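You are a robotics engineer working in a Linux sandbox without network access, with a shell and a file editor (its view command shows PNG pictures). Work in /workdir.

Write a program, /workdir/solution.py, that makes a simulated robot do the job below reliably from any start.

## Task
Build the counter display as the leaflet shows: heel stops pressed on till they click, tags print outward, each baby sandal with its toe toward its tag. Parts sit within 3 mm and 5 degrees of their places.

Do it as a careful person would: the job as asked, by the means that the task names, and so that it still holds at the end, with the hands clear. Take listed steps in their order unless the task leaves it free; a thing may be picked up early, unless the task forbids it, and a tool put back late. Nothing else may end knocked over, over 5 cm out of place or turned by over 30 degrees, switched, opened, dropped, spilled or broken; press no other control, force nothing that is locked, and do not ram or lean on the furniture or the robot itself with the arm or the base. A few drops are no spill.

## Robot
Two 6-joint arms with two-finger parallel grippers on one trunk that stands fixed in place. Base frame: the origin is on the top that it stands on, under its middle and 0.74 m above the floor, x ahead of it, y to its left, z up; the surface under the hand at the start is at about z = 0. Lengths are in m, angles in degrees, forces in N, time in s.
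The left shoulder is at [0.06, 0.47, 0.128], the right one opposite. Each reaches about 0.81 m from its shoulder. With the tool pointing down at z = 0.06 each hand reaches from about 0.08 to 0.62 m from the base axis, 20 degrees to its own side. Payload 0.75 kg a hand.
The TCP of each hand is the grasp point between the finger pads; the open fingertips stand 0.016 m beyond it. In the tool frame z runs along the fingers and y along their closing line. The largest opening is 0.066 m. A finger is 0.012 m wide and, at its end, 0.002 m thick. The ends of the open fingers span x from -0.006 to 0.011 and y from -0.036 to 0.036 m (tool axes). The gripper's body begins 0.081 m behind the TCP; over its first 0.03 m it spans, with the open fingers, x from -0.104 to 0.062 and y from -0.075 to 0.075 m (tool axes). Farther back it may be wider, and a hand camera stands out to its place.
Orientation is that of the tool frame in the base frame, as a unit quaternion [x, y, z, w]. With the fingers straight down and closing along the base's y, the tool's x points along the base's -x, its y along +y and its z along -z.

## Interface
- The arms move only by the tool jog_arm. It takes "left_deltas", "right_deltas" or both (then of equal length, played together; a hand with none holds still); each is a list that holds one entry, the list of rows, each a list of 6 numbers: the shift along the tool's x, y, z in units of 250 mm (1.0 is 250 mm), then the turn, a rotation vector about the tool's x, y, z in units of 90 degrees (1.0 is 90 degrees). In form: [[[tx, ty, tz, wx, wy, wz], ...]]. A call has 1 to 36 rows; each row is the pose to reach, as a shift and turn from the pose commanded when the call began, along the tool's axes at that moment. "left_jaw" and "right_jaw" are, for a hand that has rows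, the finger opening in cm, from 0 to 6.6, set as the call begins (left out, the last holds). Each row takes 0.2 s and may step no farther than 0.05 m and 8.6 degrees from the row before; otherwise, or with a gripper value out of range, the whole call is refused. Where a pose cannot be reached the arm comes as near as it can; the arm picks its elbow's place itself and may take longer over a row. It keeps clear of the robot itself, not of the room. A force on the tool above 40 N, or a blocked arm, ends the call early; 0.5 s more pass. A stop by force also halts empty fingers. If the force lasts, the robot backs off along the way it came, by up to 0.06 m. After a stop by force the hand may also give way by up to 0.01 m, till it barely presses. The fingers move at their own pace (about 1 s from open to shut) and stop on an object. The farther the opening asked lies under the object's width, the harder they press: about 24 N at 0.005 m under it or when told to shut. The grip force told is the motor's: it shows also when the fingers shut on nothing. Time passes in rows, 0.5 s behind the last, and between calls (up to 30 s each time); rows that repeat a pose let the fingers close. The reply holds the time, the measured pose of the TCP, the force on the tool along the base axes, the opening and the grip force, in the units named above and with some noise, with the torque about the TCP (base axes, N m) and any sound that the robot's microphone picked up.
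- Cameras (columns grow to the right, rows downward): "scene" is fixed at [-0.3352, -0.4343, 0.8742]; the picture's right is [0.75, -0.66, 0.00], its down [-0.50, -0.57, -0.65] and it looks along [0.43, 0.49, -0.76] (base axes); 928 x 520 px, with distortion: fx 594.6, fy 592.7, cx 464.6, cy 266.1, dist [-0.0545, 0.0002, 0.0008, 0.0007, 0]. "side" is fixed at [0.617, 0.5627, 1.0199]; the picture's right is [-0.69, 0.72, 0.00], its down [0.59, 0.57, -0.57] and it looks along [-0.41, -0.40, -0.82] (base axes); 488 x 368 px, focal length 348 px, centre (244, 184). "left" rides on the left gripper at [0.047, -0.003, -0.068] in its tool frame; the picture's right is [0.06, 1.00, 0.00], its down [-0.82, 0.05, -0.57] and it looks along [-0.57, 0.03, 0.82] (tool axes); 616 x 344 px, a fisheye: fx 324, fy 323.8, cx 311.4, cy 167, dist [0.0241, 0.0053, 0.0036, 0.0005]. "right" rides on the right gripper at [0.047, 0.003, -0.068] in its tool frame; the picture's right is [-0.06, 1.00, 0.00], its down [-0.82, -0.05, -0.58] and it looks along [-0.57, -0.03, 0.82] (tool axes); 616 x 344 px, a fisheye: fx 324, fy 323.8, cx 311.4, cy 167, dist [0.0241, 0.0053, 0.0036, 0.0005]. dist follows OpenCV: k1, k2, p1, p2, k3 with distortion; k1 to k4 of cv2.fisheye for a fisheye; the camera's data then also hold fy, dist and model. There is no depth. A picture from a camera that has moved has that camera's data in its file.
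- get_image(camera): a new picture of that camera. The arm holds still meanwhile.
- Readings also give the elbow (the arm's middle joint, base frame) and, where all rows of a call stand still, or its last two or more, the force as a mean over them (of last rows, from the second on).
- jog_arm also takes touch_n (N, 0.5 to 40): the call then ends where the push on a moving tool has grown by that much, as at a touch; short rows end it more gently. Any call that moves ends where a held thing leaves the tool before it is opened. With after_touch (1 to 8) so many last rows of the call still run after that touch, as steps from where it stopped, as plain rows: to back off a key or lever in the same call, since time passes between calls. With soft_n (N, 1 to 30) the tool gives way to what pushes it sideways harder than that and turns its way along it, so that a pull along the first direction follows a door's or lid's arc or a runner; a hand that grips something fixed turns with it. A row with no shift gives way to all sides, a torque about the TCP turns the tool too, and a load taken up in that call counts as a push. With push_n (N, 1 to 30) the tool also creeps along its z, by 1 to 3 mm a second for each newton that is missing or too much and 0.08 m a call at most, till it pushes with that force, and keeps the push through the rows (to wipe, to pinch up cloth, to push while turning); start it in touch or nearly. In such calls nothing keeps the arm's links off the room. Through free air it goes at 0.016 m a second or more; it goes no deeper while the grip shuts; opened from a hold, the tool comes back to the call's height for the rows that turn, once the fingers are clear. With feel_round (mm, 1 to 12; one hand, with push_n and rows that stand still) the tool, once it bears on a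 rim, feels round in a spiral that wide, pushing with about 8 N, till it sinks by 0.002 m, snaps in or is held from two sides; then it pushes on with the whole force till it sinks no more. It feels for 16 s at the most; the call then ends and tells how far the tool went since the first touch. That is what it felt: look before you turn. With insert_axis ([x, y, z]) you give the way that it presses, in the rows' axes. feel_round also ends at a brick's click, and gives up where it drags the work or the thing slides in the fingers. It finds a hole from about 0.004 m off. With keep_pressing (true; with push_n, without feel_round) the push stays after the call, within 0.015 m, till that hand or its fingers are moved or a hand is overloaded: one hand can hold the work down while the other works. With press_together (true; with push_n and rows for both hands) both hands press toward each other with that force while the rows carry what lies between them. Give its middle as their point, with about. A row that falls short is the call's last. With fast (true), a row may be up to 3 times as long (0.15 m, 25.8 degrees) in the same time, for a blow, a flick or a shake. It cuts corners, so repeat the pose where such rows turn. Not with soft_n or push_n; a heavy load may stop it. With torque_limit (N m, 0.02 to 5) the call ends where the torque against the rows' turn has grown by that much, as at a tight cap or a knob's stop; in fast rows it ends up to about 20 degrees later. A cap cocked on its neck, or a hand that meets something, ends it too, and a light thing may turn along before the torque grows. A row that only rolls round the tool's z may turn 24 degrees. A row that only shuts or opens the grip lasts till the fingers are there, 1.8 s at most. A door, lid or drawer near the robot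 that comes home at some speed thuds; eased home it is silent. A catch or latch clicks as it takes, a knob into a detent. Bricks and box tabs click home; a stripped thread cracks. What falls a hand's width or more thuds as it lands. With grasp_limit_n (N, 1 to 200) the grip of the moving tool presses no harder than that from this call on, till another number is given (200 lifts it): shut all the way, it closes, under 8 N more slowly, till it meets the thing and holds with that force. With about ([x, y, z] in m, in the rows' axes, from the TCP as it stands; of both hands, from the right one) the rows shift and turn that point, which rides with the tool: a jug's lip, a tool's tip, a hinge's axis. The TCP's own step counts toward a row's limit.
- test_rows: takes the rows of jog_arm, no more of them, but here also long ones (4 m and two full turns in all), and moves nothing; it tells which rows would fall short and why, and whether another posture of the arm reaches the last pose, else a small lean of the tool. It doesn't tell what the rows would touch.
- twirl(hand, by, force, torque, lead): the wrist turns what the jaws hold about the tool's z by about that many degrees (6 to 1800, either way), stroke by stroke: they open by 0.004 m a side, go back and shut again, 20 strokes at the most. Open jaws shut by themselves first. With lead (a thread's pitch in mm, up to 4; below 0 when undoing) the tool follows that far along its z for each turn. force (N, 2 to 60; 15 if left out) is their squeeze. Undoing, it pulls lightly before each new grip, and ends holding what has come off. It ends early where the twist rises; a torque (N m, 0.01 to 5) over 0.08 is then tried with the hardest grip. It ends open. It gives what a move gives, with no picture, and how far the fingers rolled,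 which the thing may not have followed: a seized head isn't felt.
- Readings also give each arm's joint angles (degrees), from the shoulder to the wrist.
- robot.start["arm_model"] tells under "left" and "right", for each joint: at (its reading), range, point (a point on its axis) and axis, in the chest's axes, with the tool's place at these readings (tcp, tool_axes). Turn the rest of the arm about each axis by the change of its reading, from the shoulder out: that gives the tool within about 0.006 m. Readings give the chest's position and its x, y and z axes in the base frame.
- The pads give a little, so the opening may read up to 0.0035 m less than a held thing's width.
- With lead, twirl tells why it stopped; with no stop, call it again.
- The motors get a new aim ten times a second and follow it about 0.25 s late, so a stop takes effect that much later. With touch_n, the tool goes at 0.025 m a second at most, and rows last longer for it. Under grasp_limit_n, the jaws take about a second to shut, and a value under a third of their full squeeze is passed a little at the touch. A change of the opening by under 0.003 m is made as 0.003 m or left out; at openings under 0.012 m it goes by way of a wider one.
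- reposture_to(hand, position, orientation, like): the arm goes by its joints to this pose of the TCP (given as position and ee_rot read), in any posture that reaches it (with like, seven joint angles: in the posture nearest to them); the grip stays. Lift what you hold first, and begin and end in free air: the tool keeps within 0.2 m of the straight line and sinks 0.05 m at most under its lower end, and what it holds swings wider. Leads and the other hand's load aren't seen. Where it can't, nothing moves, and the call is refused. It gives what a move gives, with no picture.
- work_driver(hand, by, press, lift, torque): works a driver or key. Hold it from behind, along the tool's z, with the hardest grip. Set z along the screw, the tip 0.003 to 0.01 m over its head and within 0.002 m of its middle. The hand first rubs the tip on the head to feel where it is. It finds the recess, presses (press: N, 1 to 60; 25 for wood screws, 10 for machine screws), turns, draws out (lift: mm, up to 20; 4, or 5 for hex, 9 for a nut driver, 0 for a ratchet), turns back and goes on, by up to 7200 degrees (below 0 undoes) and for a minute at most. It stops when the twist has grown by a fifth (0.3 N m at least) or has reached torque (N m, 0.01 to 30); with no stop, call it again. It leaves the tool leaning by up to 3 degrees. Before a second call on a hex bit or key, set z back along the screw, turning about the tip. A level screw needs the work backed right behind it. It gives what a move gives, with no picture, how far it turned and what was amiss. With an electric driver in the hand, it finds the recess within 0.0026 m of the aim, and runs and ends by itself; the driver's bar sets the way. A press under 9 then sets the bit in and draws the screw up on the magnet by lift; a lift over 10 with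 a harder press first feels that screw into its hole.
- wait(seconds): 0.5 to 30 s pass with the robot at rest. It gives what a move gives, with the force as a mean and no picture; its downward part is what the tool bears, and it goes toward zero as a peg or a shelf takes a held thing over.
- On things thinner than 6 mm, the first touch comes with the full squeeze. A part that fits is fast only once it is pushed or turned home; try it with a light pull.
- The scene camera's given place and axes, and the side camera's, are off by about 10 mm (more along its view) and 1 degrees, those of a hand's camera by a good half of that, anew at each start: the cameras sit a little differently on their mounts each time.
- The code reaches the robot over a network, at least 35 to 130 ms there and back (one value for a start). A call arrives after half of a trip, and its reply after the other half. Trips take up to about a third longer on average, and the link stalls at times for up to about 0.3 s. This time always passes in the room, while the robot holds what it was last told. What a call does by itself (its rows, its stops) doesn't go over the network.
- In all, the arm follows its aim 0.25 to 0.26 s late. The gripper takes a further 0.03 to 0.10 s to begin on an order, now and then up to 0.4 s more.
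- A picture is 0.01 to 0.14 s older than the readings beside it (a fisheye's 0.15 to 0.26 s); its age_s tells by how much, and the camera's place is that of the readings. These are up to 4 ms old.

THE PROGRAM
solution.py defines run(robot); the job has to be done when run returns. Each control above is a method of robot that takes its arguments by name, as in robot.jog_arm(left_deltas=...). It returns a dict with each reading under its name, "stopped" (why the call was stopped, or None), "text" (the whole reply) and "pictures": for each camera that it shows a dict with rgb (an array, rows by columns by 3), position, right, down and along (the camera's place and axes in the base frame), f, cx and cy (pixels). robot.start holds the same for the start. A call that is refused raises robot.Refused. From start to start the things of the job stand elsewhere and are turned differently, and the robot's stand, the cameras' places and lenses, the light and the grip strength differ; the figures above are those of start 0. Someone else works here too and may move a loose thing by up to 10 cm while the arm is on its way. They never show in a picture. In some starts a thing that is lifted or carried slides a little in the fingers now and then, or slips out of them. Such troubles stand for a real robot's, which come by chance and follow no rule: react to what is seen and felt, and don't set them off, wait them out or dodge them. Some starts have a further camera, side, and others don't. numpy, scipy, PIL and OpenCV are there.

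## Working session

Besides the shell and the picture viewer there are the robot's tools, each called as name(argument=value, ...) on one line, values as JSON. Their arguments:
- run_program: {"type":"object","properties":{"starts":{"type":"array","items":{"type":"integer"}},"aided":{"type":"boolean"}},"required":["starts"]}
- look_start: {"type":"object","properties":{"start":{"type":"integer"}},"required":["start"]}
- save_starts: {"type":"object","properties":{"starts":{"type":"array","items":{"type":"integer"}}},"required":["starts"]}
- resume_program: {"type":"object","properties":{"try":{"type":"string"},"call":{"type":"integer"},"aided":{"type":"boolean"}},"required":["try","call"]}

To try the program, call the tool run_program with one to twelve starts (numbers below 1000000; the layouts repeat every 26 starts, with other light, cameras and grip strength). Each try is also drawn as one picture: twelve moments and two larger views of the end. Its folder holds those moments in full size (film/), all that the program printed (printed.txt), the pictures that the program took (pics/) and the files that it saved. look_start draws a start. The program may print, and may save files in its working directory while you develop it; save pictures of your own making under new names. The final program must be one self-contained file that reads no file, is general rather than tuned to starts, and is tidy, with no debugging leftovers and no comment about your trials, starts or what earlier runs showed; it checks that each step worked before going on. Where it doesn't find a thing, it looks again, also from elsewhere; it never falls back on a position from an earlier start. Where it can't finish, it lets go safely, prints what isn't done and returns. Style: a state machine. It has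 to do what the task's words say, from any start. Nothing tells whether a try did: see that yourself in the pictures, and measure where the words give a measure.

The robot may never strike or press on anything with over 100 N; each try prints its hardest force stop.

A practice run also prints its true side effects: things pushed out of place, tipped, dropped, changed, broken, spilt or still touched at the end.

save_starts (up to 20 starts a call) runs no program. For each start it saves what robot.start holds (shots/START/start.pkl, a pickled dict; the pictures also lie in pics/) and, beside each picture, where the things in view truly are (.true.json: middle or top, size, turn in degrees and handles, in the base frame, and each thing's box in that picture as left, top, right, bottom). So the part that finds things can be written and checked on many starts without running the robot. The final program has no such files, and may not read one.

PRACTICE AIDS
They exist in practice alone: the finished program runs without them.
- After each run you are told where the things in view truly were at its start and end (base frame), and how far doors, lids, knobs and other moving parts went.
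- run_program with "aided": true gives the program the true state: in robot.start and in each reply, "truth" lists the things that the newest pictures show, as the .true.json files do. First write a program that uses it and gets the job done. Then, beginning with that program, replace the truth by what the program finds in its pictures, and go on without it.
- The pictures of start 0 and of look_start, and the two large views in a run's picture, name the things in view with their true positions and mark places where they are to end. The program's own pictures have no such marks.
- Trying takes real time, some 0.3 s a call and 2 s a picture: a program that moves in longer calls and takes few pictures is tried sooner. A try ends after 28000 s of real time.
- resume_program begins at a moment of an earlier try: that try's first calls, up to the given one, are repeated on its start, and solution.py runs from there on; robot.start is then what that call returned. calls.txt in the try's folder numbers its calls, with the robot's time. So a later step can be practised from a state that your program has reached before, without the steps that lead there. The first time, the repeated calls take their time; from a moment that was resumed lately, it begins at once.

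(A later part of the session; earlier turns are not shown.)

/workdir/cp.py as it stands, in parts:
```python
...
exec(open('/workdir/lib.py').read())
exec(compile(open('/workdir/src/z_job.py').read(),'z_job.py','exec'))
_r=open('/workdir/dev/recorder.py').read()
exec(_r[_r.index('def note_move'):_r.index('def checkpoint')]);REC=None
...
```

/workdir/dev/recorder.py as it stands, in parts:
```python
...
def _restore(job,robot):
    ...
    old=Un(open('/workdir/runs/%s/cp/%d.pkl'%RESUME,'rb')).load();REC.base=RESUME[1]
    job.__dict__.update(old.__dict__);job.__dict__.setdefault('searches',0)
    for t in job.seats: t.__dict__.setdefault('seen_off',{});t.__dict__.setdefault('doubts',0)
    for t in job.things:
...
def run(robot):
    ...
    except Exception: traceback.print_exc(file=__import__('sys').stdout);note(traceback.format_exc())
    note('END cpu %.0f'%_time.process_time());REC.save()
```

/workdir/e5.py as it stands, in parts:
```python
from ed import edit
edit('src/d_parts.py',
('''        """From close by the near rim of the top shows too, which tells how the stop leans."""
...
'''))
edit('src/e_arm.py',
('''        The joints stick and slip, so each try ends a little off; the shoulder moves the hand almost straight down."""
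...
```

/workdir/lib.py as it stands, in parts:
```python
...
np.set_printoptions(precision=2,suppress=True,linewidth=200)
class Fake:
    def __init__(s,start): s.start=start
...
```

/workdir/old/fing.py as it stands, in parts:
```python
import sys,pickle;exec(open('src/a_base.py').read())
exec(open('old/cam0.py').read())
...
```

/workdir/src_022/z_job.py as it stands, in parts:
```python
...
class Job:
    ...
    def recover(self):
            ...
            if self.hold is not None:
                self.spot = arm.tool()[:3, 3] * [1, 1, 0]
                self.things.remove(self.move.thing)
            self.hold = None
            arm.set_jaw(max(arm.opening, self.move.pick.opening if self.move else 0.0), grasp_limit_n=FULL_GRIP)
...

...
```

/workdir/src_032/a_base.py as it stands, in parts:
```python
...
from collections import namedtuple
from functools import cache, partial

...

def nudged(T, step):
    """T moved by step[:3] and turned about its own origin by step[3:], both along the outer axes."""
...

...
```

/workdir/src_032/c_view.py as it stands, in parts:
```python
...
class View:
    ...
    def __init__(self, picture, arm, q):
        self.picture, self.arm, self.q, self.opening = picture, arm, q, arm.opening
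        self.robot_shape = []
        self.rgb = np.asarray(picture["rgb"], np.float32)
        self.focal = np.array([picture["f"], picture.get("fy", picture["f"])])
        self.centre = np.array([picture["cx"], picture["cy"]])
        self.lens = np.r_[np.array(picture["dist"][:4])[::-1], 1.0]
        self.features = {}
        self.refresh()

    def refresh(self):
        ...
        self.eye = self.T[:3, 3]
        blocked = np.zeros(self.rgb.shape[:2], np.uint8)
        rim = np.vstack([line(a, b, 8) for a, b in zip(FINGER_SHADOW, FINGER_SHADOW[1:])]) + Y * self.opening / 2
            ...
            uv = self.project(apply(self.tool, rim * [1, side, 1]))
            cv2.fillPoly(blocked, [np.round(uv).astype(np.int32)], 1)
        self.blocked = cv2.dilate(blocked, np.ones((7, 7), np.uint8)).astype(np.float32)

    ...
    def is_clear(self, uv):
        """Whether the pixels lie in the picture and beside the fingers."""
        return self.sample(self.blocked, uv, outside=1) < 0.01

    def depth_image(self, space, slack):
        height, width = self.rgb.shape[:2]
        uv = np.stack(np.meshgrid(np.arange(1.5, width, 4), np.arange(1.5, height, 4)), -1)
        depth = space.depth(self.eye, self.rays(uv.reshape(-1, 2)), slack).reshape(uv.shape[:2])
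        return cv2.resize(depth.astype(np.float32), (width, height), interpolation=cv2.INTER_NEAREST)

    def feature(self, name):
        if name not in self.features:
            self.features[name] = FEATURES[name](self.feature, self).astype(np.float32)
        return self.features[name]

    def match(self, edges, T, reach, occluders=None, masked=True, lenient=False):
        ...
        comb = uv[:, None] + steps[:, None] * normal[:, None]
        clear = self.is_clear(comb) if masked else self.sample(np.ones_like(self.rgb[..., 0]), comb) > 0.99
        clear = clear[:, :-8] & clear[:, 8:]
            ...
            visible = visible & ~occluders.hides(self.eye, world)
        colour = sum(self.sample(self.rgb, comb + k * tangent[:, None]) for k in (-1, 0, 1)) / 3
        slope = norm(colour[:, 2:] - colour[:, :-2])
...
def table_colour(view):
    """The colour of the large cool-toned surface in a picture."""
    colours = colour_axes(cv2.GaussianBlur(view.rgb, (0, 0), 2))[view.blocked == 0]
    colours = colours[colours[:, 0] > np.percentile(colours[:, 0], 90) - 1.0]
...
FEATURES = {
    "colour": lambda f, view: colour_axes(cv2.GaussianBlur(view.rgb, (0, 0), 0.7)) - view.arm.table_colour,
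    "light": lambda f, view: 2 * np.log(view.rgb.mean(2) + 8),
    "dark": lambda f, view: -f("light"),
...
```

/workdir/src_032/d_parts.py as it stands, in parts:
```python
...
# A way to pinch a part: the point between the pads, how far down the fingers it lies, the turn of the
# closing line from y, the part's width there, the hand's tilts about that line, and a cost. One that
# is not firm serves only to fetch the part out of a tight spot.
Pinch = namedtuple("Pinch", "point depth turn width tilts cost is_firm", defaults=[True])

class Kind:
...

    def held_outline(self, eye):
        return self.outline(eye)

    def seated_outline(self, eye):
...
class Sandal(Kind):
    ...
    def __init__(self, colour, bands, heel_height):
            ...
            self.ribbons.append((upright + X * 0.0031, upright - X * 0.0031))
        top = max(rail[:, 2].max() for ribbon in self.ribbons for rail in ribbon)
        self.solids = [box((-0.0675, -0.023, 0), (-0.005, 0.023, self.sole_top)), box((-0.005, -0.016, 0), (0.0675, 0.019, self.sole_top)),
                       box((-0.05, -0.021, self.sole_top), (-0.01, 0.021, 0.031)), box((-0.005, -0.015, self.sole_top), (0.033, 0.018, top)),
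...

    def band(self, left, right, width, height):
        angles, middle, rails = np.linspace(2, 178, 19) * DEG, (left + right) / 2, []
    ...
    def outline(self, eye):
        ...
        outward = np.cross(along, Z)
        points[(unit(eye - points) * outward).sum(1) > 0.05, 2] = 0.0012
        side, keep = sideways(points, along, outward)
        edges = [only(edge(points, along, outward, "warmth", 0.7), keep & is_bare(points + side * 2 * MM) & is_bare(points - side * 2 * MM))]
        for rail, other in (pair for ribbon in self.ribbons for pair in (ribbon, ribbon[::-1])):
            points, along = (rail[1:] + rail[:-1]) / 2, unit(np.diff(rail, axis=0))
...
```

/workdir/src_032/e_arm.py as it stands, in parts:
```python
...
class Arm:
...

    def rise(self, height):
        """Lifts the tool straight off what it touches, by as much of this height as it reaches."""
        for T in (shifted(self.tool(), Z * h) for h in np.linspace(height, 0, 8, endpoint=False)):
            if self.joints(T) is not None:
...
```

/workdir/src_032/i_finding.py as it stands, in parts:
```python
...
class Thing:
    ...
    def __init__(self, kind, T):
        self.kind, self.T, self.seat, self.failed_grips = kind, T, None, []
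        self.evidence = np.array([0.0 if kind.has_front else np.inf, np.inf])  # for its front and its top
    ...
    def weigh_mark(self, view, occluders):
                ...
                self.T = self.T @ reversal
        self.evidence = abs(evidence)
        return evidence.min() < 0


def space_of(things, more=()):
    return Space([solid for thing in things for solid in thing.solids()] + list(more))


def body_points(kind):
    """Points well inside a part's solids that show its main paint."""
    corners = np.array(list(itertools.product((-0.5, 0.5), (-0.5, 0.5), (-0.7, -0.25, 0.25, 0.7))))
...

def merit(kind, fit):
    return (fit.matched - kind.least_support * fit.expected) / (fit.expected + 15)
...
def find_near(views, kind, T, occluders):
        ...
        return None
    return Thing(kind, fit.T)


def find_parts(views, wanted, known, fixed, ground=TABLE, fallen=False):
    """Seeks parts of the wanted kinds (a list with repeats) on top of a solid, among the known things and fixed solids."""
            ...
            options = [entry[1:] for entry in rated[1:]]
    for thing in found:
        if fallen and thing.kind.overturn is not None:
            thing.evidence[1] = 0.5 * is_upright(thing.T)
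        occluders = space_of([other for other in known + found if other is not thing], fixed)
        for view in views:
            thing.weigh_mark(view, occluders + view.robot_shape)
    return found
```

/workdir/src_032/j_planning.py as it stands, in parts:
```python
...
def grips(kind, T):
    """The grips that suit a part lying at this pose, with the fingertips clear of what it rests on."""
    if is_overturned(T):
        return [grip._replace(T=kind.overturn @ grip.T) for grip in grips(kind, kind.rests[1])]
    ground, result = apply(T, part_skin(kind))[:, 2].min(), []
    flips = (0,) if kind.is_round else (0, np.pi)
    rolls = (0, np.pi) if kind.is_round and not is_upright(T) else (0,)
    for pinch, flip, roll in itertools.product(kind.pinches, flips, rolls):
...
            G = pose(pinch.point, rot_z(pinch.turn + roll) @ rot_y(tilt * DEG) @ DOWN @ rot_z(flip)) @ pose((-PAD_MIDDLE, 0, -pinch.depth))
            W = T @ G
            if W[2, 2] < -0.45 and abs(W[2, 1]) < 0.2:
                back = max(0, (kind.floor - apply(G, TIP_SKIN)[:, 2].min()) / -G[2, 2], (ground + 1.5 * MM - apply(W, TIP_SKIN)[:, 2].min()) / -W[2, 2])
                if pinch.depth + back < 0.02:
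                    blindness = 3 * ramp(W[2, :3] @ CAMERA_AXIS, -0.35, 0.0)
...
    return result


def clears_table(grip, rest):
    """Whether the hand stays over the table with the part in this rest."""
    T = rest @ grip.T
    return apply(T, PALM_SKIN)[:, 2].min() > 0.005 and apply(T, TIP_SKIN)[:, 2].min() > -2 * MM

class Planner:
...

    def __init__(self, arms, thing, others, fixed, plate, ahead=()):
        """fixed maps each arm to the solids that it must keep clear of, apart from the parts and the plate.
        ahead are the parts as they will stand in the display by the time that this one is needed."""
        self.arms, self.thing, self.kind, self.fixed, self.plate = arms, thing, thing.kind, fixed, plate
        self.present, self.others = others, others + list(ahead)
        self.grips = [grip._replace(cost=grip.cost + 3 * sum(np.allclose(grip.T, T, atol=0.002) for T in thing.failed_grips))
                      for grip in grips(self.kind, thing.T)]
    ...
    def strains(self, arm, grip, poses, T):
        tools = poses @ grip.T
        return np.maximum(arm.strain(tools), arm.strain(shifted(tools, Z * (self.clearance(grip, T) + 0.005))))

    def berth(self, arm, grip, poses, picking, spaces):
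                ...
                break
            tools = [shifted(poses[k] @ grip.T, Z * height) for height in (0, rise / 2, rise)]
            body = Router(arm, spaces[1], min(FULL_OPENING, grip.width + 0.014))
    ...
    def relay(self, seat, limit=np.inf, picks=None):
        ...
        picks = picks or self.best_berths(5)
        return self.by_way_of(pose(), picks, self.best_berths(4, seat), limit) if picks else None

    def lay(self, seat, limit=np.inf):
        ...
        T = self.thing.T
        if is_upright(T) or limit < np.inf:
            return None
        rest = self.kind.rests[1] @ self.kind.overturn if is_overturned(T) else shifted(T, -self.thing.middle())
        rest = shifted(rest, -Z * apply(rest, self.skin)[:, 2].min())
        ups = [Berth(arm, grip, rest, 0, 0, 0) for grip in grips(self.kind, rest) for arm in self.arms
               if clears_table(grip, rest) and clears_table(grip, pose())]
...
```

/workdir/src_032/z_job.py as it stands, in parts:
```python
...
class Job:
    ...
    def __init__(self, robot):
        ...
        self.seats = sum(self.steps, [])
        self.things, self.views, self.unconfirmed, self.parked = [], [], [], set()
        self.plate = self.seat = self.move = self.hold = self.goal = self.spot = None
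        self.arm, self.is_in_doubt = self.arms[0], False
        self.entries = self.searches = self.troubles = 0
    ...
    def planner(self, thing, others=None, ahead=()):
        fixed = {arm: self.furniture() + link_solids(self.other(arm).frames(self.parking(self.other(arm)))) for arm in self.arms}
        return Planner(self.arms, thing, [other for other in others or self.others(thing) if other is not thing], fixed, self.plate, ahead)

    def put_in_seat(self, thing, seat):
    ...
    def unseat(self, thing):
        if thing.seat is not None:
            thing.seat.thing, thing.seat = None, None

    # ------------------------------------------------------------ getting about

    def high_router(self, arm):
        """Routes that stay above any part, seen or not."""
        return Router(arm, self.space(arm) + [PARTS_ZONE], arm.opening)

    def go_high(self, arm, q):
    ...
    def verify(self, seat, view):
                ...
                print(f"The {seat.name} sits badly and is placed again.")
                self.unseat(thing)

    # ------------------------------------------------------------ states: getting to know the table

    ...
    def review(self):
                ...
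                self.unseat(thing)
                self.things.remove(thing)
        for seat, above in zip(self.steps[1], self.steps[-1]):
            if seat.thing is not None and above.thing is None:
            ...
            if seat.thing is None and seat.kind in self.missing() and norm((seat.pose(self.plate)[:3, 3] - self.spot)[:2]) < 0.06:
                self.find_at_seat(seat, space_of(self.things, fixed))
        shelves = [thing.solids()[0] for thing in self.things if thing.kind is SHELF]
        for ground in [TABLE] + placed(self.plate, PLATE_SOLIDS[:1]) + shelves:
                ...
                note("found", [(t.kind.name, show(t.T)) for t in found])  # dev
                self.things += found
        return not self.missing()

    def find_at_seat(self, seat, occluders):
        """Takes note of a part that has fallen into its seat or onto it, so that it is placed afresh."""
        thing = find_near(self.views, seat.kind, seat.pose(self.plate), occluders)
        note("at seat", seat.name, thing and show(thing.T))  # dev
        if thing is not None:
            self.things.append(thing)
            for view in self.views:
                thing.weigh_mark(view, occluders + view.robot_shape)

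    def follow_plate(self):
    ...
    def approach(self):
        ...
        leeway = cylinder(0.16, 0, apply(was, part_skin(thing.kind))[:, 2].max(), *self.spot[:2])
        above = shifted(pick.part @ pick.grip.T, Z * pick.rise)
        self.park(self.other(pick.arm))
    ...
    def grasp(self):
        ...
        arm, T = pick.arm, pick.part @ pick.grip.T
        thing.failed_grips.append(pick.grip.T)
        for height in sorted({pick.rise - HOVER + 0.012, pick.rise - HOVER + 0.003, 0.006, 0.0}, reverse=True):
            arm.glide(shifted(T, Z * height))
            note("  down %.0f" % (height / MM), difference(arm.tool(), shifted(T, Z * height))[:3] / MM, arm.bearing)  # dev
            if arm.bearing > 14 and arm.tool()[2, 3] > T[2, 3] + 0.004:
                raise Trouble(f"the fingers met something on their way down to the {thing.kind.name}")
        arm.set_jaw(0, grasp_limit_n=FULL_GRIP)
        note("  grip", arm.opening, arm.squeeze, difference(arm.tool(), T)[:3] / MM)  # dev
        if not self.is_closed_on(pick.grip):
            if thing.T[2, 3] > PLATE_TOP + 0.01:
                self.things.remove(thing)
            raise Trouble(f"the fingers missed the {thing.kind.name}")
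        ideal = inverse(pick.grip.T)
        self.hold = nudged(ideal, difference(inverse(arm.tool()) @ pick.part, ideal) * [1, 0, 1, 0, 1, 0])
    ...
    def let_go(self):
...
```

```bash
cd /workdir && cat > e7.py <<'EOF'
from ed import edit
edit('src/a_base.py',("from functools import cache, partial","from functools import cache, lru_cache, partial"),
('''def nudged(T, step):''','''def upward(T):
    """The steepest way up for a tool, or a stack of them, that does not go along its closing line."""
    return unit(Z - T[..., :3, 1] * T[..., 2:3, 1])


def lifted(T, distance):
    return shifted(T, upward(T) * distance)


def nudged(T, step):'''))
edit('src/c_view.py',
("""        self.picture, self.arm, self.q, self.opening = picture, arm, q, arm.opening
        self.robot_shape = []
        self.rgb = np.asarray(picture["rgb"], np.float32)
""","""        self.pixels, self.arm, self.q, self.opening = np.asarray(picture["rgb"]), arm, q, arm.opening
        self.robot_shape = []
"""),
("        self.features = {}\n",""),
("blocked = np.zeros(self.rgb.shape[:2], np.uint8)","blocked = np.zeros(self.pixels.shape[:2], np.uint8)"),
("astype(np.int32)], 1)\n        self.blocked = cv2.dilate(blocked, np.ones((7, 7), np.uint8)).astype(np.float32)","astype(np.int32)], 255)\n        self.blocked = cv2.dilate(blocked, np.ones((7, 7), np.uint8))"),
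("outside=1) < 0.01","outside=255) < 3"),
("height, width = self.rgb.shape[:2]","height, width = self.pixels.shape[:2]"),
("depth = space.depth(self.eye, self.rays(uv.reshape(-1, 2)), slack).reshape(uv.shape[:2])","depth = np.array([space.depth(self.eye, row, slack) for row in self.rays(uv)])"),
("""    def feature(self, name):
        if name not in self.features:
            self.features[name] = FEATURES[name](self.feature, self).astype(np.float32)
        return self.features[name]
""","""    @lru_cache(maxsize=100)
    def feature(self, name):
        return FEATURES[name](self.feature, self).astype(np.float32)
"""),
("np.ones_like(self.rgb[..., 0])","np.ones(self.blocked.shape, np.float32)"),
("sum(self.sample(self.rgb, comb",'sum(self.sample(self.feature("rgb"), comb'),
("colour_axes(cv2.GaussianBlur(view.rgb, (0, 0), 2))",'colour_axes(cv2.GaussianBlur(view.feature("rgb"), (0, 0), 2))'),
("""    "colour": lambda f, view: colour_axes(cv2.GaussianBlur(view.rgb,""","""    "rgb": lambda f, view: view.pixels,
    "colour": lambda f, view: colour_axes(cv2.GaussianBlur(f("rgb"),"""),
("np.log(view.rgb.mean(2) + 8)",'np.log(f("rgb").mean(2) + 8)'))
edit('src/i_finding.py',
('''def merit(kind, fit):''','''class PaintCloud:
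    """For the space round a spot, how far the views agree that a point shows a part's paint where no known thing accounts for it."""

    def __init__(self, views, kind, spot, hiding, alike):
        self.corner, self.model = spot * [1, 1, 0] - (0.2, 0.2, 2 * CELL), kind.painted_points()
        self.cells = self.corner + CELL * np.moveaxis(np.indices((100, 100, 56)), 0, -1)
        self.votes, count = np.zeros((len(self.model),) + self.cells.shape[:3], np.float32), 0.5
        for view in views:
            uv = view.project(self.cells)
            clear = view.is_clear(uv) & (view.sample(view.depth_image(hiding + view.robot_shape, 0.0), uv) > norm(self.cells - view.eye))
            is_new = view.sample(view.depth_image(alike, 2 * MM), uv) > 1
            shares = np.array([view.sample(view.feature(paint), uv) for paint in self.model])
            self.votes += clear * (is_new * (shares + shares.max(0)) / 2 - 1 + shares.max(0))
            count = count + clear
        is_taken = np.array([(hiding + [TABLE]).distances(layer.reshape(-1, 3)).min(0) < -2 * MM for layer in self.cells])
        self.votes = np.where(is_taken.reshape(count.shape), -2, self.votes / np.maximum(count, len(views) / 2))
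        self.votes = np.pad(self.votes[:, 1:-1, 1:-1, 1:-1], [(0, 0)] + [(1, 1)] * 3, constant_values=-2)

    def scores(self, places, turns):
        total = 0
        for votes, points in zip(self.votes, self.model.values()):
            at = np.round((points @ turns.as_matrix().transpose(0, 2, 1) + places[:, None] - self.corner) / CELL).astype(int)
            total += votes.take(np.ravel_multi_index(at.T, votes.shape, mode="clip")).mean(0) / len(self.model)
        return total

    def guesses(self, count):
        """The distinct poses that fit the cloud best, found by many random climbs at once."""
        random, weights, n = np.random.default_rng(0), np.maximum(self.votes.max(0), 1e-3).ravel().astype(float) ** 3, 4000
        points = np.vstack(list(self.model.values()))
        turns = Rotation.from_quat(random.normal(size=(n, 4)))
        places = self.cells.reshape(-1, 3)[random.choice(len(weights), n, p=weights / weights.sum())] - turns.apply(random.choice(points, n))
        scores = self.scores(places, turns)
        for size in np.geomspace(1, 0.05, 120):
            keep = np.argsort(-scores)[:max(300, int(0.97 * len(scores)))]
            places, turns, scores = places[keep], turns[keep], scores[keep]
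            steps = size * random.normal(size=(len(keep), 6)) * (random.random((len(keep), 6)) < 0.5)
            tried_places, tried_turns = places + turns.apply(0.02 * steps[:, :3]), turns * Rotation.from_rotvec(0.6 * steps[:, 3:])
            tried = self.scores(tried_places, tried_turns)
            is_better = (tried > scores)[:, None]
            places, turns = np.where(is_better, tried_places, places), Rotation.from_quat(np.where(is_better, tried_turns.as_quat(), turns.as_quat()))
            scores = np.maximum(scores, tried)
        poses = []
        for k in np.argsort(-scores):
            T = pose(places[k], turns[k].as_matrix())
            if scores[k] > 0.1 and len(poses) < count and not any(is_within(T, other, 0.008, 15 * DEG) for other in poses):
                note("    cloud %.2f" % scores[k], show(T))  # dev
                poses.append(T)
        return poses


def merit(kind, fit):'''),
('''def find_parts(views''','''def find_tumbled(views, kind, spot, known, fixed):
    """Seeks a part that has come to rest in any pose near a spot; None if it is not there."""
    occluders, fits = space_of(known, fixed), []
    alike = space_of([thing for thing in known if set(thing.kind.paints()) & set(kind.paints())], fixed[:-1])
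    for T in PaintCloud(best_views(views, spot * [1, 1, 0] + Z * 0.05, Space([]), 10), kind, spot, occluders, alike).guesses(16):
        near = best_views(views, Thing(kind, T).middle(), occluders, 6)
        if len(near) > 2 and (kind is not SHELF or T[2, 2] > 0):
            fit = fit_outline(near, kind.outline, T, spread(6 * MM, 8 * DEG), (8, 5, 3, 2), occluders)
            note("    tumbled", kind.name, show(fit.T), "%.0f/%.0f" % (fit.matched, fit.expected), "paint %.2f" % paint_share(kind, fit.T, near, occluders)[0])  # dev
            fits += [fit] * bool(merit(kind, fit) > 0.03 and paint_share(kind, fit.T, near, occluders)[0] > kind.least_paint)
    if not fits:
        return None
    T = max(fits, key=partial(merit, kind)).T
    return Thing(kind, pose(T[:3, 3], rot_z(np.arctan2(T[1, 2], T[0, 2])) @ rot_y(np.arccos(T[2, 2]))) if kind.is_round else T)


def find_parts(views'''))
edit('src/d_parts.py',
('''    def held_outline(self, eye):
        return self.outline(eye)
''','''    def painted_points(self):
        """Points just under the surface, by the paint that they show."""
        solid = self.solids[0]
        return {self.paint: skin(solid._replace(half=solid.half - 2 * MM), solid.half.max() / 5)}

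    def held_outline(self, eye):
        return self.outline(eye)
'''),
('''    def band(self, left''','''    def painted_points(self):
        return {"wood": self.sole[::2] * [0.96, 0.85, 0.5], self.paint: np.vstack([((a + b) / 2)[1::2] for a, b in self.ribbons])}

    def band(self, left'''),
("""        points[(unit(eye - points) * outward).sum(1) > 0.05, 2] = 0.0012
""","""        points[((unit(eye - points) * outward).sum(1) > 0.05) == (eye[2] > self.sole_top / 2), 2] = 0.0012
"""),
("""        for rail, other in (pair""","""        if eye[2] < 0:
            cv2.fillPoly(straps, [(pixels(self.sole * [1, 1, 0]) * 16).astype(np.int32)], 1, shift=4)
        for rail, other in (pair"""))
edit('lib.py',("class Fake:","View.rgb=property(lambda v:v.feature('rgb'))\nclass Fake:"))
edit('dev/recorder.py',("note('END cpu %.0f'%_time.process_time())","note('END cpu %.0f rss %.0f'%(_time.process_time(),__import__('resource').getrusage(0).ru_maxrss/1e3))"))
EOF
python3 e7.py; ls runs/032_start235/cp | sort -n | sed -n 28,40p | tr '\n' ' '
cat > t63.py <<'EOF'
"""t63.py run cp kind v0 v1 [spot x y mm]"""
exec(open('cp.py').read())
import warnings;warnings.simplefilter('ignore')
run,call,name,v0,v1=sys.argv[1:6]
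job=restore(run,int(call));views=recorded_views(run,job,range(int(v0),int(v1)+1))
kind={k.name:k for k in POSTS+[SHELF,STOP]+TAGS+SANDALS}[name.replace('_',' ')]
spot=np.r_[np.array(sys.argv[6:8],float)*MM,0] if len(sys.argv)>6 else job.spot
if kind not in job.missing(): job.things.remove(min(job.loose(kind) or [t for t in job.things if t.kind is kind],key=lambda t:norm((t.middle()-spot)[:2])))
print(spot,[k.name for k in job.missing()])
fixed=TRUNK+job.room.leaflet_solids()+placed(job.plate,PLATE_SOLIDS[:1])
t=time.time();th=find_tumbled(views,kind,spot,job.things,fixed);print(th and show(th.T),'%.1f s'%(time.time()-t),__import__('resource').getrusage(0).ru_maxrss/1e3)
if th:
    ims=[]
    for v in best_views(views,th.middle(),Space([]),6):
        im=draw(v,kind.outline,th.T,col=(0,255,0),scale=3);u=(v.project(th.middle())*3).astype(int);im=np.pad(im,((200,200),(200,200),(0,0)));ims.append(im[u[1]:u[1]+400,u[0]:u[0]+400])
    sheet(ims,'v/a.png',3)
EOF
```

```text
703.pkl 728.pkl 745.pkl 827.pkl 851.pkl 874.pkl 901.pkl 903.pkl 982.pkl 984.pkl 1068.pkl 1070.pkl 1154.pkl 
```

```bash
cd /workdir && python3 t63.py 032_start235 745 red_sandal 133 135 2>&1 | tail -40 | cut -c1-140
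```

```text
[0.13 0.16 0.  ] ['red sandal']
    cloud 0.35 (68.7 171.8 26.0 | 73.04 19.05 -59.98)
    cloud 0.31 (67.0 168.9 18.1 | 86.72 7.23 -56.18)
    cloud 0.30 (72.1 176.8 53.3 | 75.53 39.98 -63.68)
    cloud 0.28 (68.1 179.0 46.1 | 69.38 29.03 -61.14)
    cloud 0.25 (72.3 170.2 41.1 | 82.43 33.56 -60.94)
    cloud 0.22 (70.1 167.6 33.5 | 94.53 22.52 -60.00)
    cloud 0.20 (72.5 182.3 69.8 | 75.93 48.39 -65.96)
    cloud 0.19 (64.7 175.9 30.7 | 43.18 30.74 -71.29)
    cloud 0.17 (67.0 183.0 61.9 | 63.52 52.66 -73.33)
    cloud 0.17 (66.7 180.1 47.4 | 86.72 35.65 -61.82)
    cloud 0.15 (74.9 162.7 47.2 | 98.72 34.11 -64.19)
    cloud 0.14 (81.8 158.3 46.6 | -43.02 -46.40 64.03)
    cloud 0.14 (72.6 174.1 45.0 | -50.57 -32.32 88.60)
    cloud 0.14 (71.1 173.7 48.2 | -58.58 -42.03 82.24)
    cloud 0.13 (76.9 166.0 48.5 | 75.60 48.83 -65.71)
    cloud 0.13 (70.1 171.0 37.6 | 55.49 35.83 -71.08)
    tumbled red sandal (68.6 169.3 19.0 | 88.19 6.14 -57.21) 129/201 paint 0.85
    tumbled red sandal (68.4 169.2 19.4 | 89.55 5.90 -57.01) 139/207 paint 0.85
    tumbled red sandal (71.4 172.0 44.0 | 91.67 31.01 -59.59) 62/241 paint 0.56
    tumbled red sandal (68.6 170.2 21.3 | 87.91 8.14 -57.27) 108/194 paint 0.84
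    tumbled red sandal (71.4 168.5 36.1 | 92.77 28.30 -59.92) 79/241 paint 0.63
    tumbled red sandal (68.3 169.2 20.5 | 91.44 5.38 -56.68) 151/218 paint 0.85
    tumbled red sandal (74.1 176.6 68.3 | 93.14 43.38 -61.43) 39/191 paint 0.52
    tumbled red sandal (66.7 176.0 25.5 | 59.40 22.20 -64.26) 46/234 paint 0.74
    tumbled red sandal (68.6 177.5 55.3 | 65.33 51.26 -77.87) 26/191 paint 0.39
    tumbled red sandal (69.5 176.3 46.0 | 88.51 34.61 -60.75) 45/219 paint 0.49
    tumbled red sandal (71.0 161.6 42.8 | 105.91 33.04 -56.92) 68/230 paint 0.55
    tumbled red sandal (77.4 159.5 45.9 | -38.09 -45.55 66.62) 21/143 paint 0.78
    tumbled red sandal (69.9 169.5 42.8 | -48.43 -30.25 83.46) 27/244 paint 0.54
    tumbled red sandal (71.1 166.9 45.6 | -62.75 -38.63 81.62) 31/244 paint 0.54
    tumbled red sandal (75.9 165.5 53.4 | 97.49 43.36 -60.68) 42/198 paint 0.59
    tumbled red sandal (67.8 171.1 30.6 | 67.02 32.60 -62.47) 46/241 paint 0.52
(68.3 169.2 20.5 | 91.44 5.38 -56.68) 4.9 s 240.716
```

View /workdir/v/a.png

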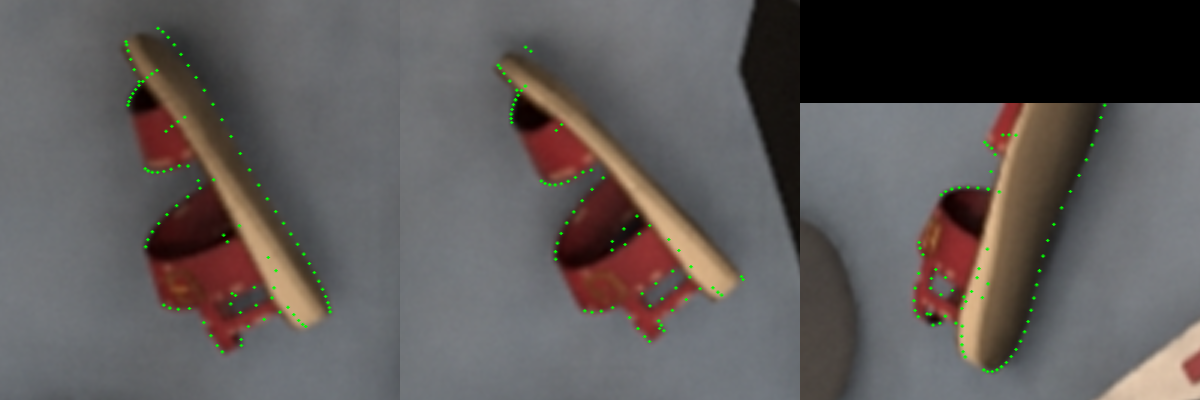

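```bash
cd /workdir && cat > e7.py <<'EOF'
from ed import edit
edit('src/d_parts.py',
("""# closing line from y, the part's width there, the hand's tilts about that line, and a cost. One that
# is not firm serves only to fetch the part out of a tight spot.
Pinch = namedtuple("Pinch", "point depth turn width tilts cost is_firm", defaults=[True])""",
"""# closing line from y, the part's width there, the hand's tilts about that line, and a cost. One that
# is not firm only serves to fetch a fallen part; one with a roll comes from the part's side.
Pinch = namedtuple("Pinch", "point depth turn width tilts cost is_firm roll", defaults=[True, 0.0])"""),
("""        top = max(rail[:, 2].max() for ribbon in self.ribbons for rail in ribbon)
""","""        rails = np.vstack(sum(map(list, self.ribbons), []))
        top, front = rails[:, 2].max(), rails[abs(rails[:, 0] + 0.03) < 0.009, 2].max()
        self.pinches = self.pinches + [Pinch((-0.03, 0, front / 2), 0.012, 0, front, (-20, 0, 20), 20, False, roll * DEG) for roll in (90, -90)]
"""))
edit('src/j_planning.py',
('''    if is_overturned(T):
        return [grip''','''    if is_overturned(T) and kind.overturn is not None:
        return [grip'''),
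('''    rolls = (0, np.pi) if kind.is_round and not is_upright(T) else (0,)
    for pinch, flip, roll in itertools.product(kind.pinches, flips, rolls):
        for tilt in list(pinch.tilts) + [-80, -55, 80] * (pinch.is_firm and not is_upright(T)):
            G = pose(pinch.point, rot_z(pinch.turn + roll) @ rot_y(tilt * DEG) @ DOWN @ rot_z(flip)) @ pose((-PAD_MIDDLE, 0, -pinch.depth))
            W = T @ G
            if W[2, 2] < -0.45 and abs(W[2, 1]) < 0.2:
                back = max(0, (kind.floor - apply(G, TIP_SKIN)[:, 2].min()) / -G[2, 2], (ground + 1.5 * MM - apply(W, TIP_SKIN)[:, 2].min()) / -W[2, 2])
                if pinch.depth + back < 0.02:
                    blindness = 3 * ramp(W[2, :3] @ CAMERA_AXIS, -0.35, 0.0)
                    result.append(Grip(G @ pose(-Z * back), pinch.width, pinch.cost + (tilt / 35) ** 2 + blindness, pinch.is_firm))
    return result
''','''    spins = (0, np.pi) if kind.is_round and not is_upright(T) else (0,)
    for pinch, flip, spin in itertools.product(kind.pinches, flips, spins):
        for tilt in list(pinch.tilts) + [-80, -55, 80] * (pinch.is_firm and not is_upright(T)):
            R = rot_x(pinch.roll) @ rot_z(pinch.turn + spin) @ rot_y(tilt * DEG) @ DOWN @ rot_z(flip)
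            G = pose(pinch.point, R) @ pose((-PAD_MIDDLE, 0, -pinch.depth))
            W = T @ G
            slant = abs(W[2, 1])
            if W[2, 2] < -0.45 and slant < 0.72:
                lowest = apply(W, TIP_SKIN)[:, 2].min() - slant * (pinch.width / 2 + 0.006)
                back = max(0, (ground + 1.5 * MM - lowest) / -W[2, 2], 0 if pinch.roll else (kind.floor - apply(G, TIP_SKIN)[:, 2].min()) / -G[2, 2])
                if back < (0.02 - pinch.depth if slant < 0.1 else 0.0035):
                    cost = pinch.cost + (tilt / 35) ** 2 + 3 * ramp(W[2, :3] @ CAMERA_AXIS, -0.35, 0.0) + 10 * slant ** 2
                    result.append(Grip(G @ pose(-Z * back), pinch.width, cost, pinch.is_firm and slant < 0.2))
    return result


def standing(grip):
    """How a grip stands its part on the table: upright, or from the side so nearly upright that it tips the rest of the way."""
    return pose() if abs(grip.T[2, 1]) < 0.9 else pose(Z * 0.018, rot_x(-35 * DEG * np.sign(grip.T[1, 2])))
'''),
("    T = rest @ grip.T\n","    T = rest @ standing(grip) @ grip.T\n"),
("arm.strain(shifted(tools, Z * (self.clearance(grip, T) + 0.005))))","arm.strain(lifted(tools, self.clearance(grip, T) + 0.005)))"),
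("tools = [shifted(poses[k] @ grip.T, Z * height) for","tools = [lifted(poses[k] @ grip.T, height) for"),
('''        return self.by_way_of(pose(), picks, self.best_berths(4, seat), limit) if picks else None
''','''        if not picks:
            return None
        rest = standing(picks[0].grip)
        places = [place._replace(grip=place.grip._replace(T=inverse(rest) @ place.grip.T)) for place in self.best_berths(4, seat)]
        return self.by_way_of(rest, [pick for pick in picks if np.allclose(standing(pick.grip), rest)], places, limit)
'''),
('''        if is_upright(T) or limit < np.inf:
            return None
        rest = self.kind.rests[1] @ self.kind.overturn if is_overturned(T) else shifted(T, -self.thing.middle())
        rest = shifted(rest, -Z * apply(rest, self.skin)[:, 2].min())
''','''        if is_upright(T) or limit < np.inf or len(self.kind.rests) < 2:
            return None
        rest = self.kind.rests[1] @ (self.kind.overturn if is_overturned(T) else pose(turn=rot_z(np.pi * (T[2, 0] > 0))))
'''),
('''    def __init__(self, arms, thing, others, fixed, plate, ahead=()):
        """fixed maps each arm to the solids that it must keep clear of, apart from the parts and the plate.
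''','''    def __init__(self, arms, thing, others, fixed, plate, failed_grips, ahead=()):
        """fixed maps each arm to the solids that it must keep clear of, apart from the parts and the plate.
'''),
("for T in thing.failed_grips))","for T in failed_grips))"))
edit('src/e_arm.py',
('''    def rise(self, height):
        """Lifts the tool straight off what it touches, by as much of this height as it reaches."""
        for T in (shifted(self.tool(), Z * h) for h in np.linspace(height, 0, 8, endpoint=False)):''',
'''    def rise(self, height, way=None):
        """Lifts the tool straight off what it touches, by as much of this height as it reaches."""
        way = upward(self.tool()) if way is None else way
        for T in (shifted(self.tool(), way * h) for h in np.linspace(height, 0, 8, endpoint=False)):'''))
edit('src/i_finding.py',
("self.kind, self.T, self.seat, self.failed_grips = kind, T, None, []","self.kind, self.T, self.seat = kind, T, None"),
('''    for thing in found:
        if fallen and thing.kind.overturn is not None:
            thing.evidence[1] = 0.5 * is_upright(thing.T)
        occluders = space_of([other for other in known + found if other is not thing], fixed)
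        for view in views:
            thing.weigh_mark(view, occluders + view.robot_shape)
    return found
''','''    for thing in found:
        thing.read_marks(views, space_of([other for other in known + found if other is not thing], fixed), fallen)
    return found
'''),
('''        self.evidence = abs(evidence)
        return evidence.min() < 0
''','''        self.evidence = abs(evidence)
        return evidence.min() < 0

    def read_marks(self, views, occluders, may_be_overturned):
        if may_be_overturned and self.kind.overturn is not None:
            self.evidence[1] = 0.5 * is_upright(self.T)
        for view in views:
            self.weigh_mark(view, occluders + view.robot_shape)
        return self
'''),
("    return Thing(kind, fit.T)\n","    return Thing(kind, fit.T).read_marks(views, occluders, False)\n"),
('''    return Thing(kind, pose(T[:3, 3], rot_z(np.arctan2(T[1, 2], T[0, 2])) @ rot_y(np.arccos(T[2, 2]))) if kind.is_round else T)
''','''    if kind.is_round:
        T = pose(T[:3, 3], rot_z(np.arctan2(T[1, 2], T[0, 2])) @ rot_y(np.arccos(np.clip(T[2, 2], -1, 1))))
    return Thing(kind, T).read_marks(views, occluders, True)
'''))
edit('src/z_job.py',
("self.things, self.views, self.unconfirmed, self.parked = [], [], [], set()\n","self.things, self.views, self.unconfirmed, self.parked = [], [], [], set()\n        self.failed_grips = {seat.kind: [] for seat in self.seats}\n"),
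("""        return Planner(self.arms, thing, [other for other in others or self.others(thing) if other is not thing], fixed, self.plate, ahead)
""","""        others = [other for other in others or self.others(thing) if other is not thing]
        return Planner(self.arms, thing, others, fixed, self.plate, self.failed_grips[thing.kind], ahead)
"""),
("""            thing.seat.thing, thing.seat = None, None
""","""            thing.seat.thing, thing.seat = None, None

    def forget(self, thing):
        \"\"\"Has a part sought afresh.\"\"\"
        self.unseat(thing)
        self.things.remove(thing)
        self.is_in_doubt = True
"""),
("""                self.unseat(thing)
                self.things.remove(thing)
        for seat, above""","""                self.unseat(thing)
                self.things.remove(thing)
        for seat, above"""),
("""                self.find_at_seat(seat, space_of(self.things, fixed))
""","""                self.things += filter(None, [find_near(self.views, seat.kind, seat.pose(self.plate), space_of(self.things, fixed))])
                note("at seat", seat.name, seat.kind not in self.missing() and show(self.things[-1].T))  # dev
"""),
("""                self.things += found
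        return not self.missing()

    def find_at_seat(self, seat, occluders):
        \"\"\"Takes note of a part that has fallen into its seat or onto it, so that it is placed afresh.\"\"\"
        thing = find_near(self.views, seat.kind, seat.pose(self.plate), occluders)
        note("at seat", seat.name, thing and show(thing.T))  # dev
        if thing is not None:
            self.things.append(thing)
            for view in self.views:
                thing.weigh_mark(view, occluders + view.robot_shape)
""","""                self.things += found
        for kind in self.missing() if len(self.views) > 2 else ():
            self.things += filter(None, [find_tumbled(self.views, kind, self.spot, self.things, fixed)])
            note("found tumbled", kind.name, kind not in self.missing() and show(self.things[-1].T))  # dev
        return not self.missing()
"""),
("above = shifted(pick.part @ pick.grip.T, Z * pick.rise)","above = lifted(pick.part @ pick.grip.T, pick.rise)"),
("""            self.things.remove(thing)
            self.unconfirmed""","""            self.forget(thing)
            self.unconfirmed"""),
("        thing.failed_grips.append(pick.grip.T)\n","        self.failed_grips[thing.kind].append(pick.grip.T)\n"),
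("arm.glide(shifted(T, Z * height))\n","arm.glide(lifted(T, height))\n"),
("difference(arm.tool(), shifted(T, Z * height))","difference(arm.tool(), lifted(T, height))"),
("""T[2, 3] + 0.004:
                raise""","""T[2, 3] + 0.004:
                self.forget(thing)
                raise"""),
("""            if thing.T[2, 3] > PLATE_TOP + 0.01:
                self.things.remove(thing)
""","""            self.forget(thing)
"""),
("arm.glide(shifted(T, Z * pick.rise), touching=True)","arm.glide(lifted(T, pick.rise), touching=True)"),
("            thing.failed_grips = []\n","            self.failed_grips[thing.kind].clear()\n"),
("""        thing, view = self.move.thing, self.look(self.arm)
        if thing.seat is not None:
            self.verify(thing.seat, view)
        elif not self.confirm(thing, view):""","""        thing = self.move.thing
        if thing.seat is not None:
            self.verify(thing.seat, self.look(self.arm))
        elif not self.move.pick.grip.is_firm:
            self.forget(thing)
        elif not self.confirm(thing, self.look(self.arm)):"""),
("arm.rise(HOVER + 0.01)","arm.rise(HOVER + 0.01, Z)"),
("self.move.thing.failed_grips.append(self.move.pick.grip.T)","self.failed_grips[self.move.thing.kind].append(self.move.pick.grip.T)"),
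("""                self.spot, self.is_in_doubt = arm.tool()[:3, 3] * [1, 1, 0], True
                self.things.remove(self.move.thing)
""","""                self.spot = arm.tool()[:3, 3] * [1, 1, 0]
                self.forget(self.move.thing)
"""))
edit('dev/recorder.py',("job.__dict__.setdefault('searches',0)","job.__dict__.setdefault('searches',0);job.__dict__.setdefault('failed_grips',{t.kind:[] for t in job.seats})"))
edit('cp.py',("    for t in job.seats:","    job.__dict__.setdefault('failed_grips',{t.kind:[] for t in job.seats})\n    for t in job.seats:"))
EOF
python3 e7.py; cat >> t63.py <<'EOF'
if th:
    job.things.append(th);job.seat=next(s for s in job.seats if s.kind is kind and s.thing is None);t=time.time()
    m=job.best_move(job.seat);print(m and (m.pick.arm.name,m.pick.grip.width,m.pick.opening,m.pick.rise,m.cost,show(m.pick.part@m.pick.grip.T),show(m.place.part),show(m.place.part@m.pick.grip.T),m.seat),time.time()-t,__import__('resource').getrusage(0).ru_maxrss/1e3)
EOF
python3 t63.py 032_start235 745 red_sandal 133 135 2>&1 | tail -2 | cut -c1-340; python3 t63.py 030_start125 424 shelf 96 99 280 100 2>&1 | tail -12 | cut -c1-340
```

```text
(68.3 169.2 20.5 | 91.44 5.38 -56.68) 5.2 s 240.88
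('left', np.float64(0.028845000000000003), np.float64(0.042845), np.float64(0.0565488188069913), np.float64(19.60384937795753), '(41.5 183.1 34.6 | 178.56 -5.38 123.32)', '(64.0 172.0 18.0 | 35.00 0.00 105.00)', '(69.6 145.0 36.7 | -125.00 0.00 -75.00)', None) 3.803488254547119 504.668
    cloud 0.81 (255.3 205.6 87.8 | -52.90 -43.27 148.22)
    cloud 0.81 (258.1 204.7 83.4 | 57.92 44.88 -33.12)
    cloud 0.81 (252.0 201.4 77.2 | -36.65 -49.86 137.10)
    tumbled shelf (256.7 197.9 77.4 | 39.31 47.24 -40.26) 57/208 paint 1.00
    tumbled shelf (271.2 195.7 75.8 | 45.44 43.14 -30.22) 72/218 paint 0.89
    tumbled shelf (249.3 202.4 86.5 | 44.31 45.37 -38.27) 46/200 paint 1.00
    tumbled shelf (264.0 195.9 73.8 | -45.93 -38.43 153.36) 58/210 paint 1.00
    tumbled shelf (252.9 199.6 86.8 | -47.10 -45.39 146.99) 64/204 paint 1.00
    tumbled shelf (254.8 206.2 96.4 | -45.11 -43.01 148.39) 61/196 paint 0.99
    tumbled shelf (255.8 205.2 92.6 | 49.08 42.66 -34.98) 42/202 paint 0.99
    tumbled shelf (251.3 199.7 80.5 | -35.68 -50.27 134.14) 52/202 paint 1.00
None 4.7 s 238.944
```

```bash
cd /workdir && wc -l src/*.py && free -m
```

```text
   164 src/a_base.py
   132 src/b_space.py
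   239 src/c_view.py
   333 src/d_parts.py
   224 src/e_arm.py
   102 src/f_route.py
   155 src/g_calibration.py
   104 src/h_room.py
   261 src/i_finding.py
   258 src/j_planning.py
   632 src/z_job.py
  2604 total
               total        used        free      shared  buff/cache   available
Mem:            3984         381        3450          13         388        3602
Swap:              0           0           0
```

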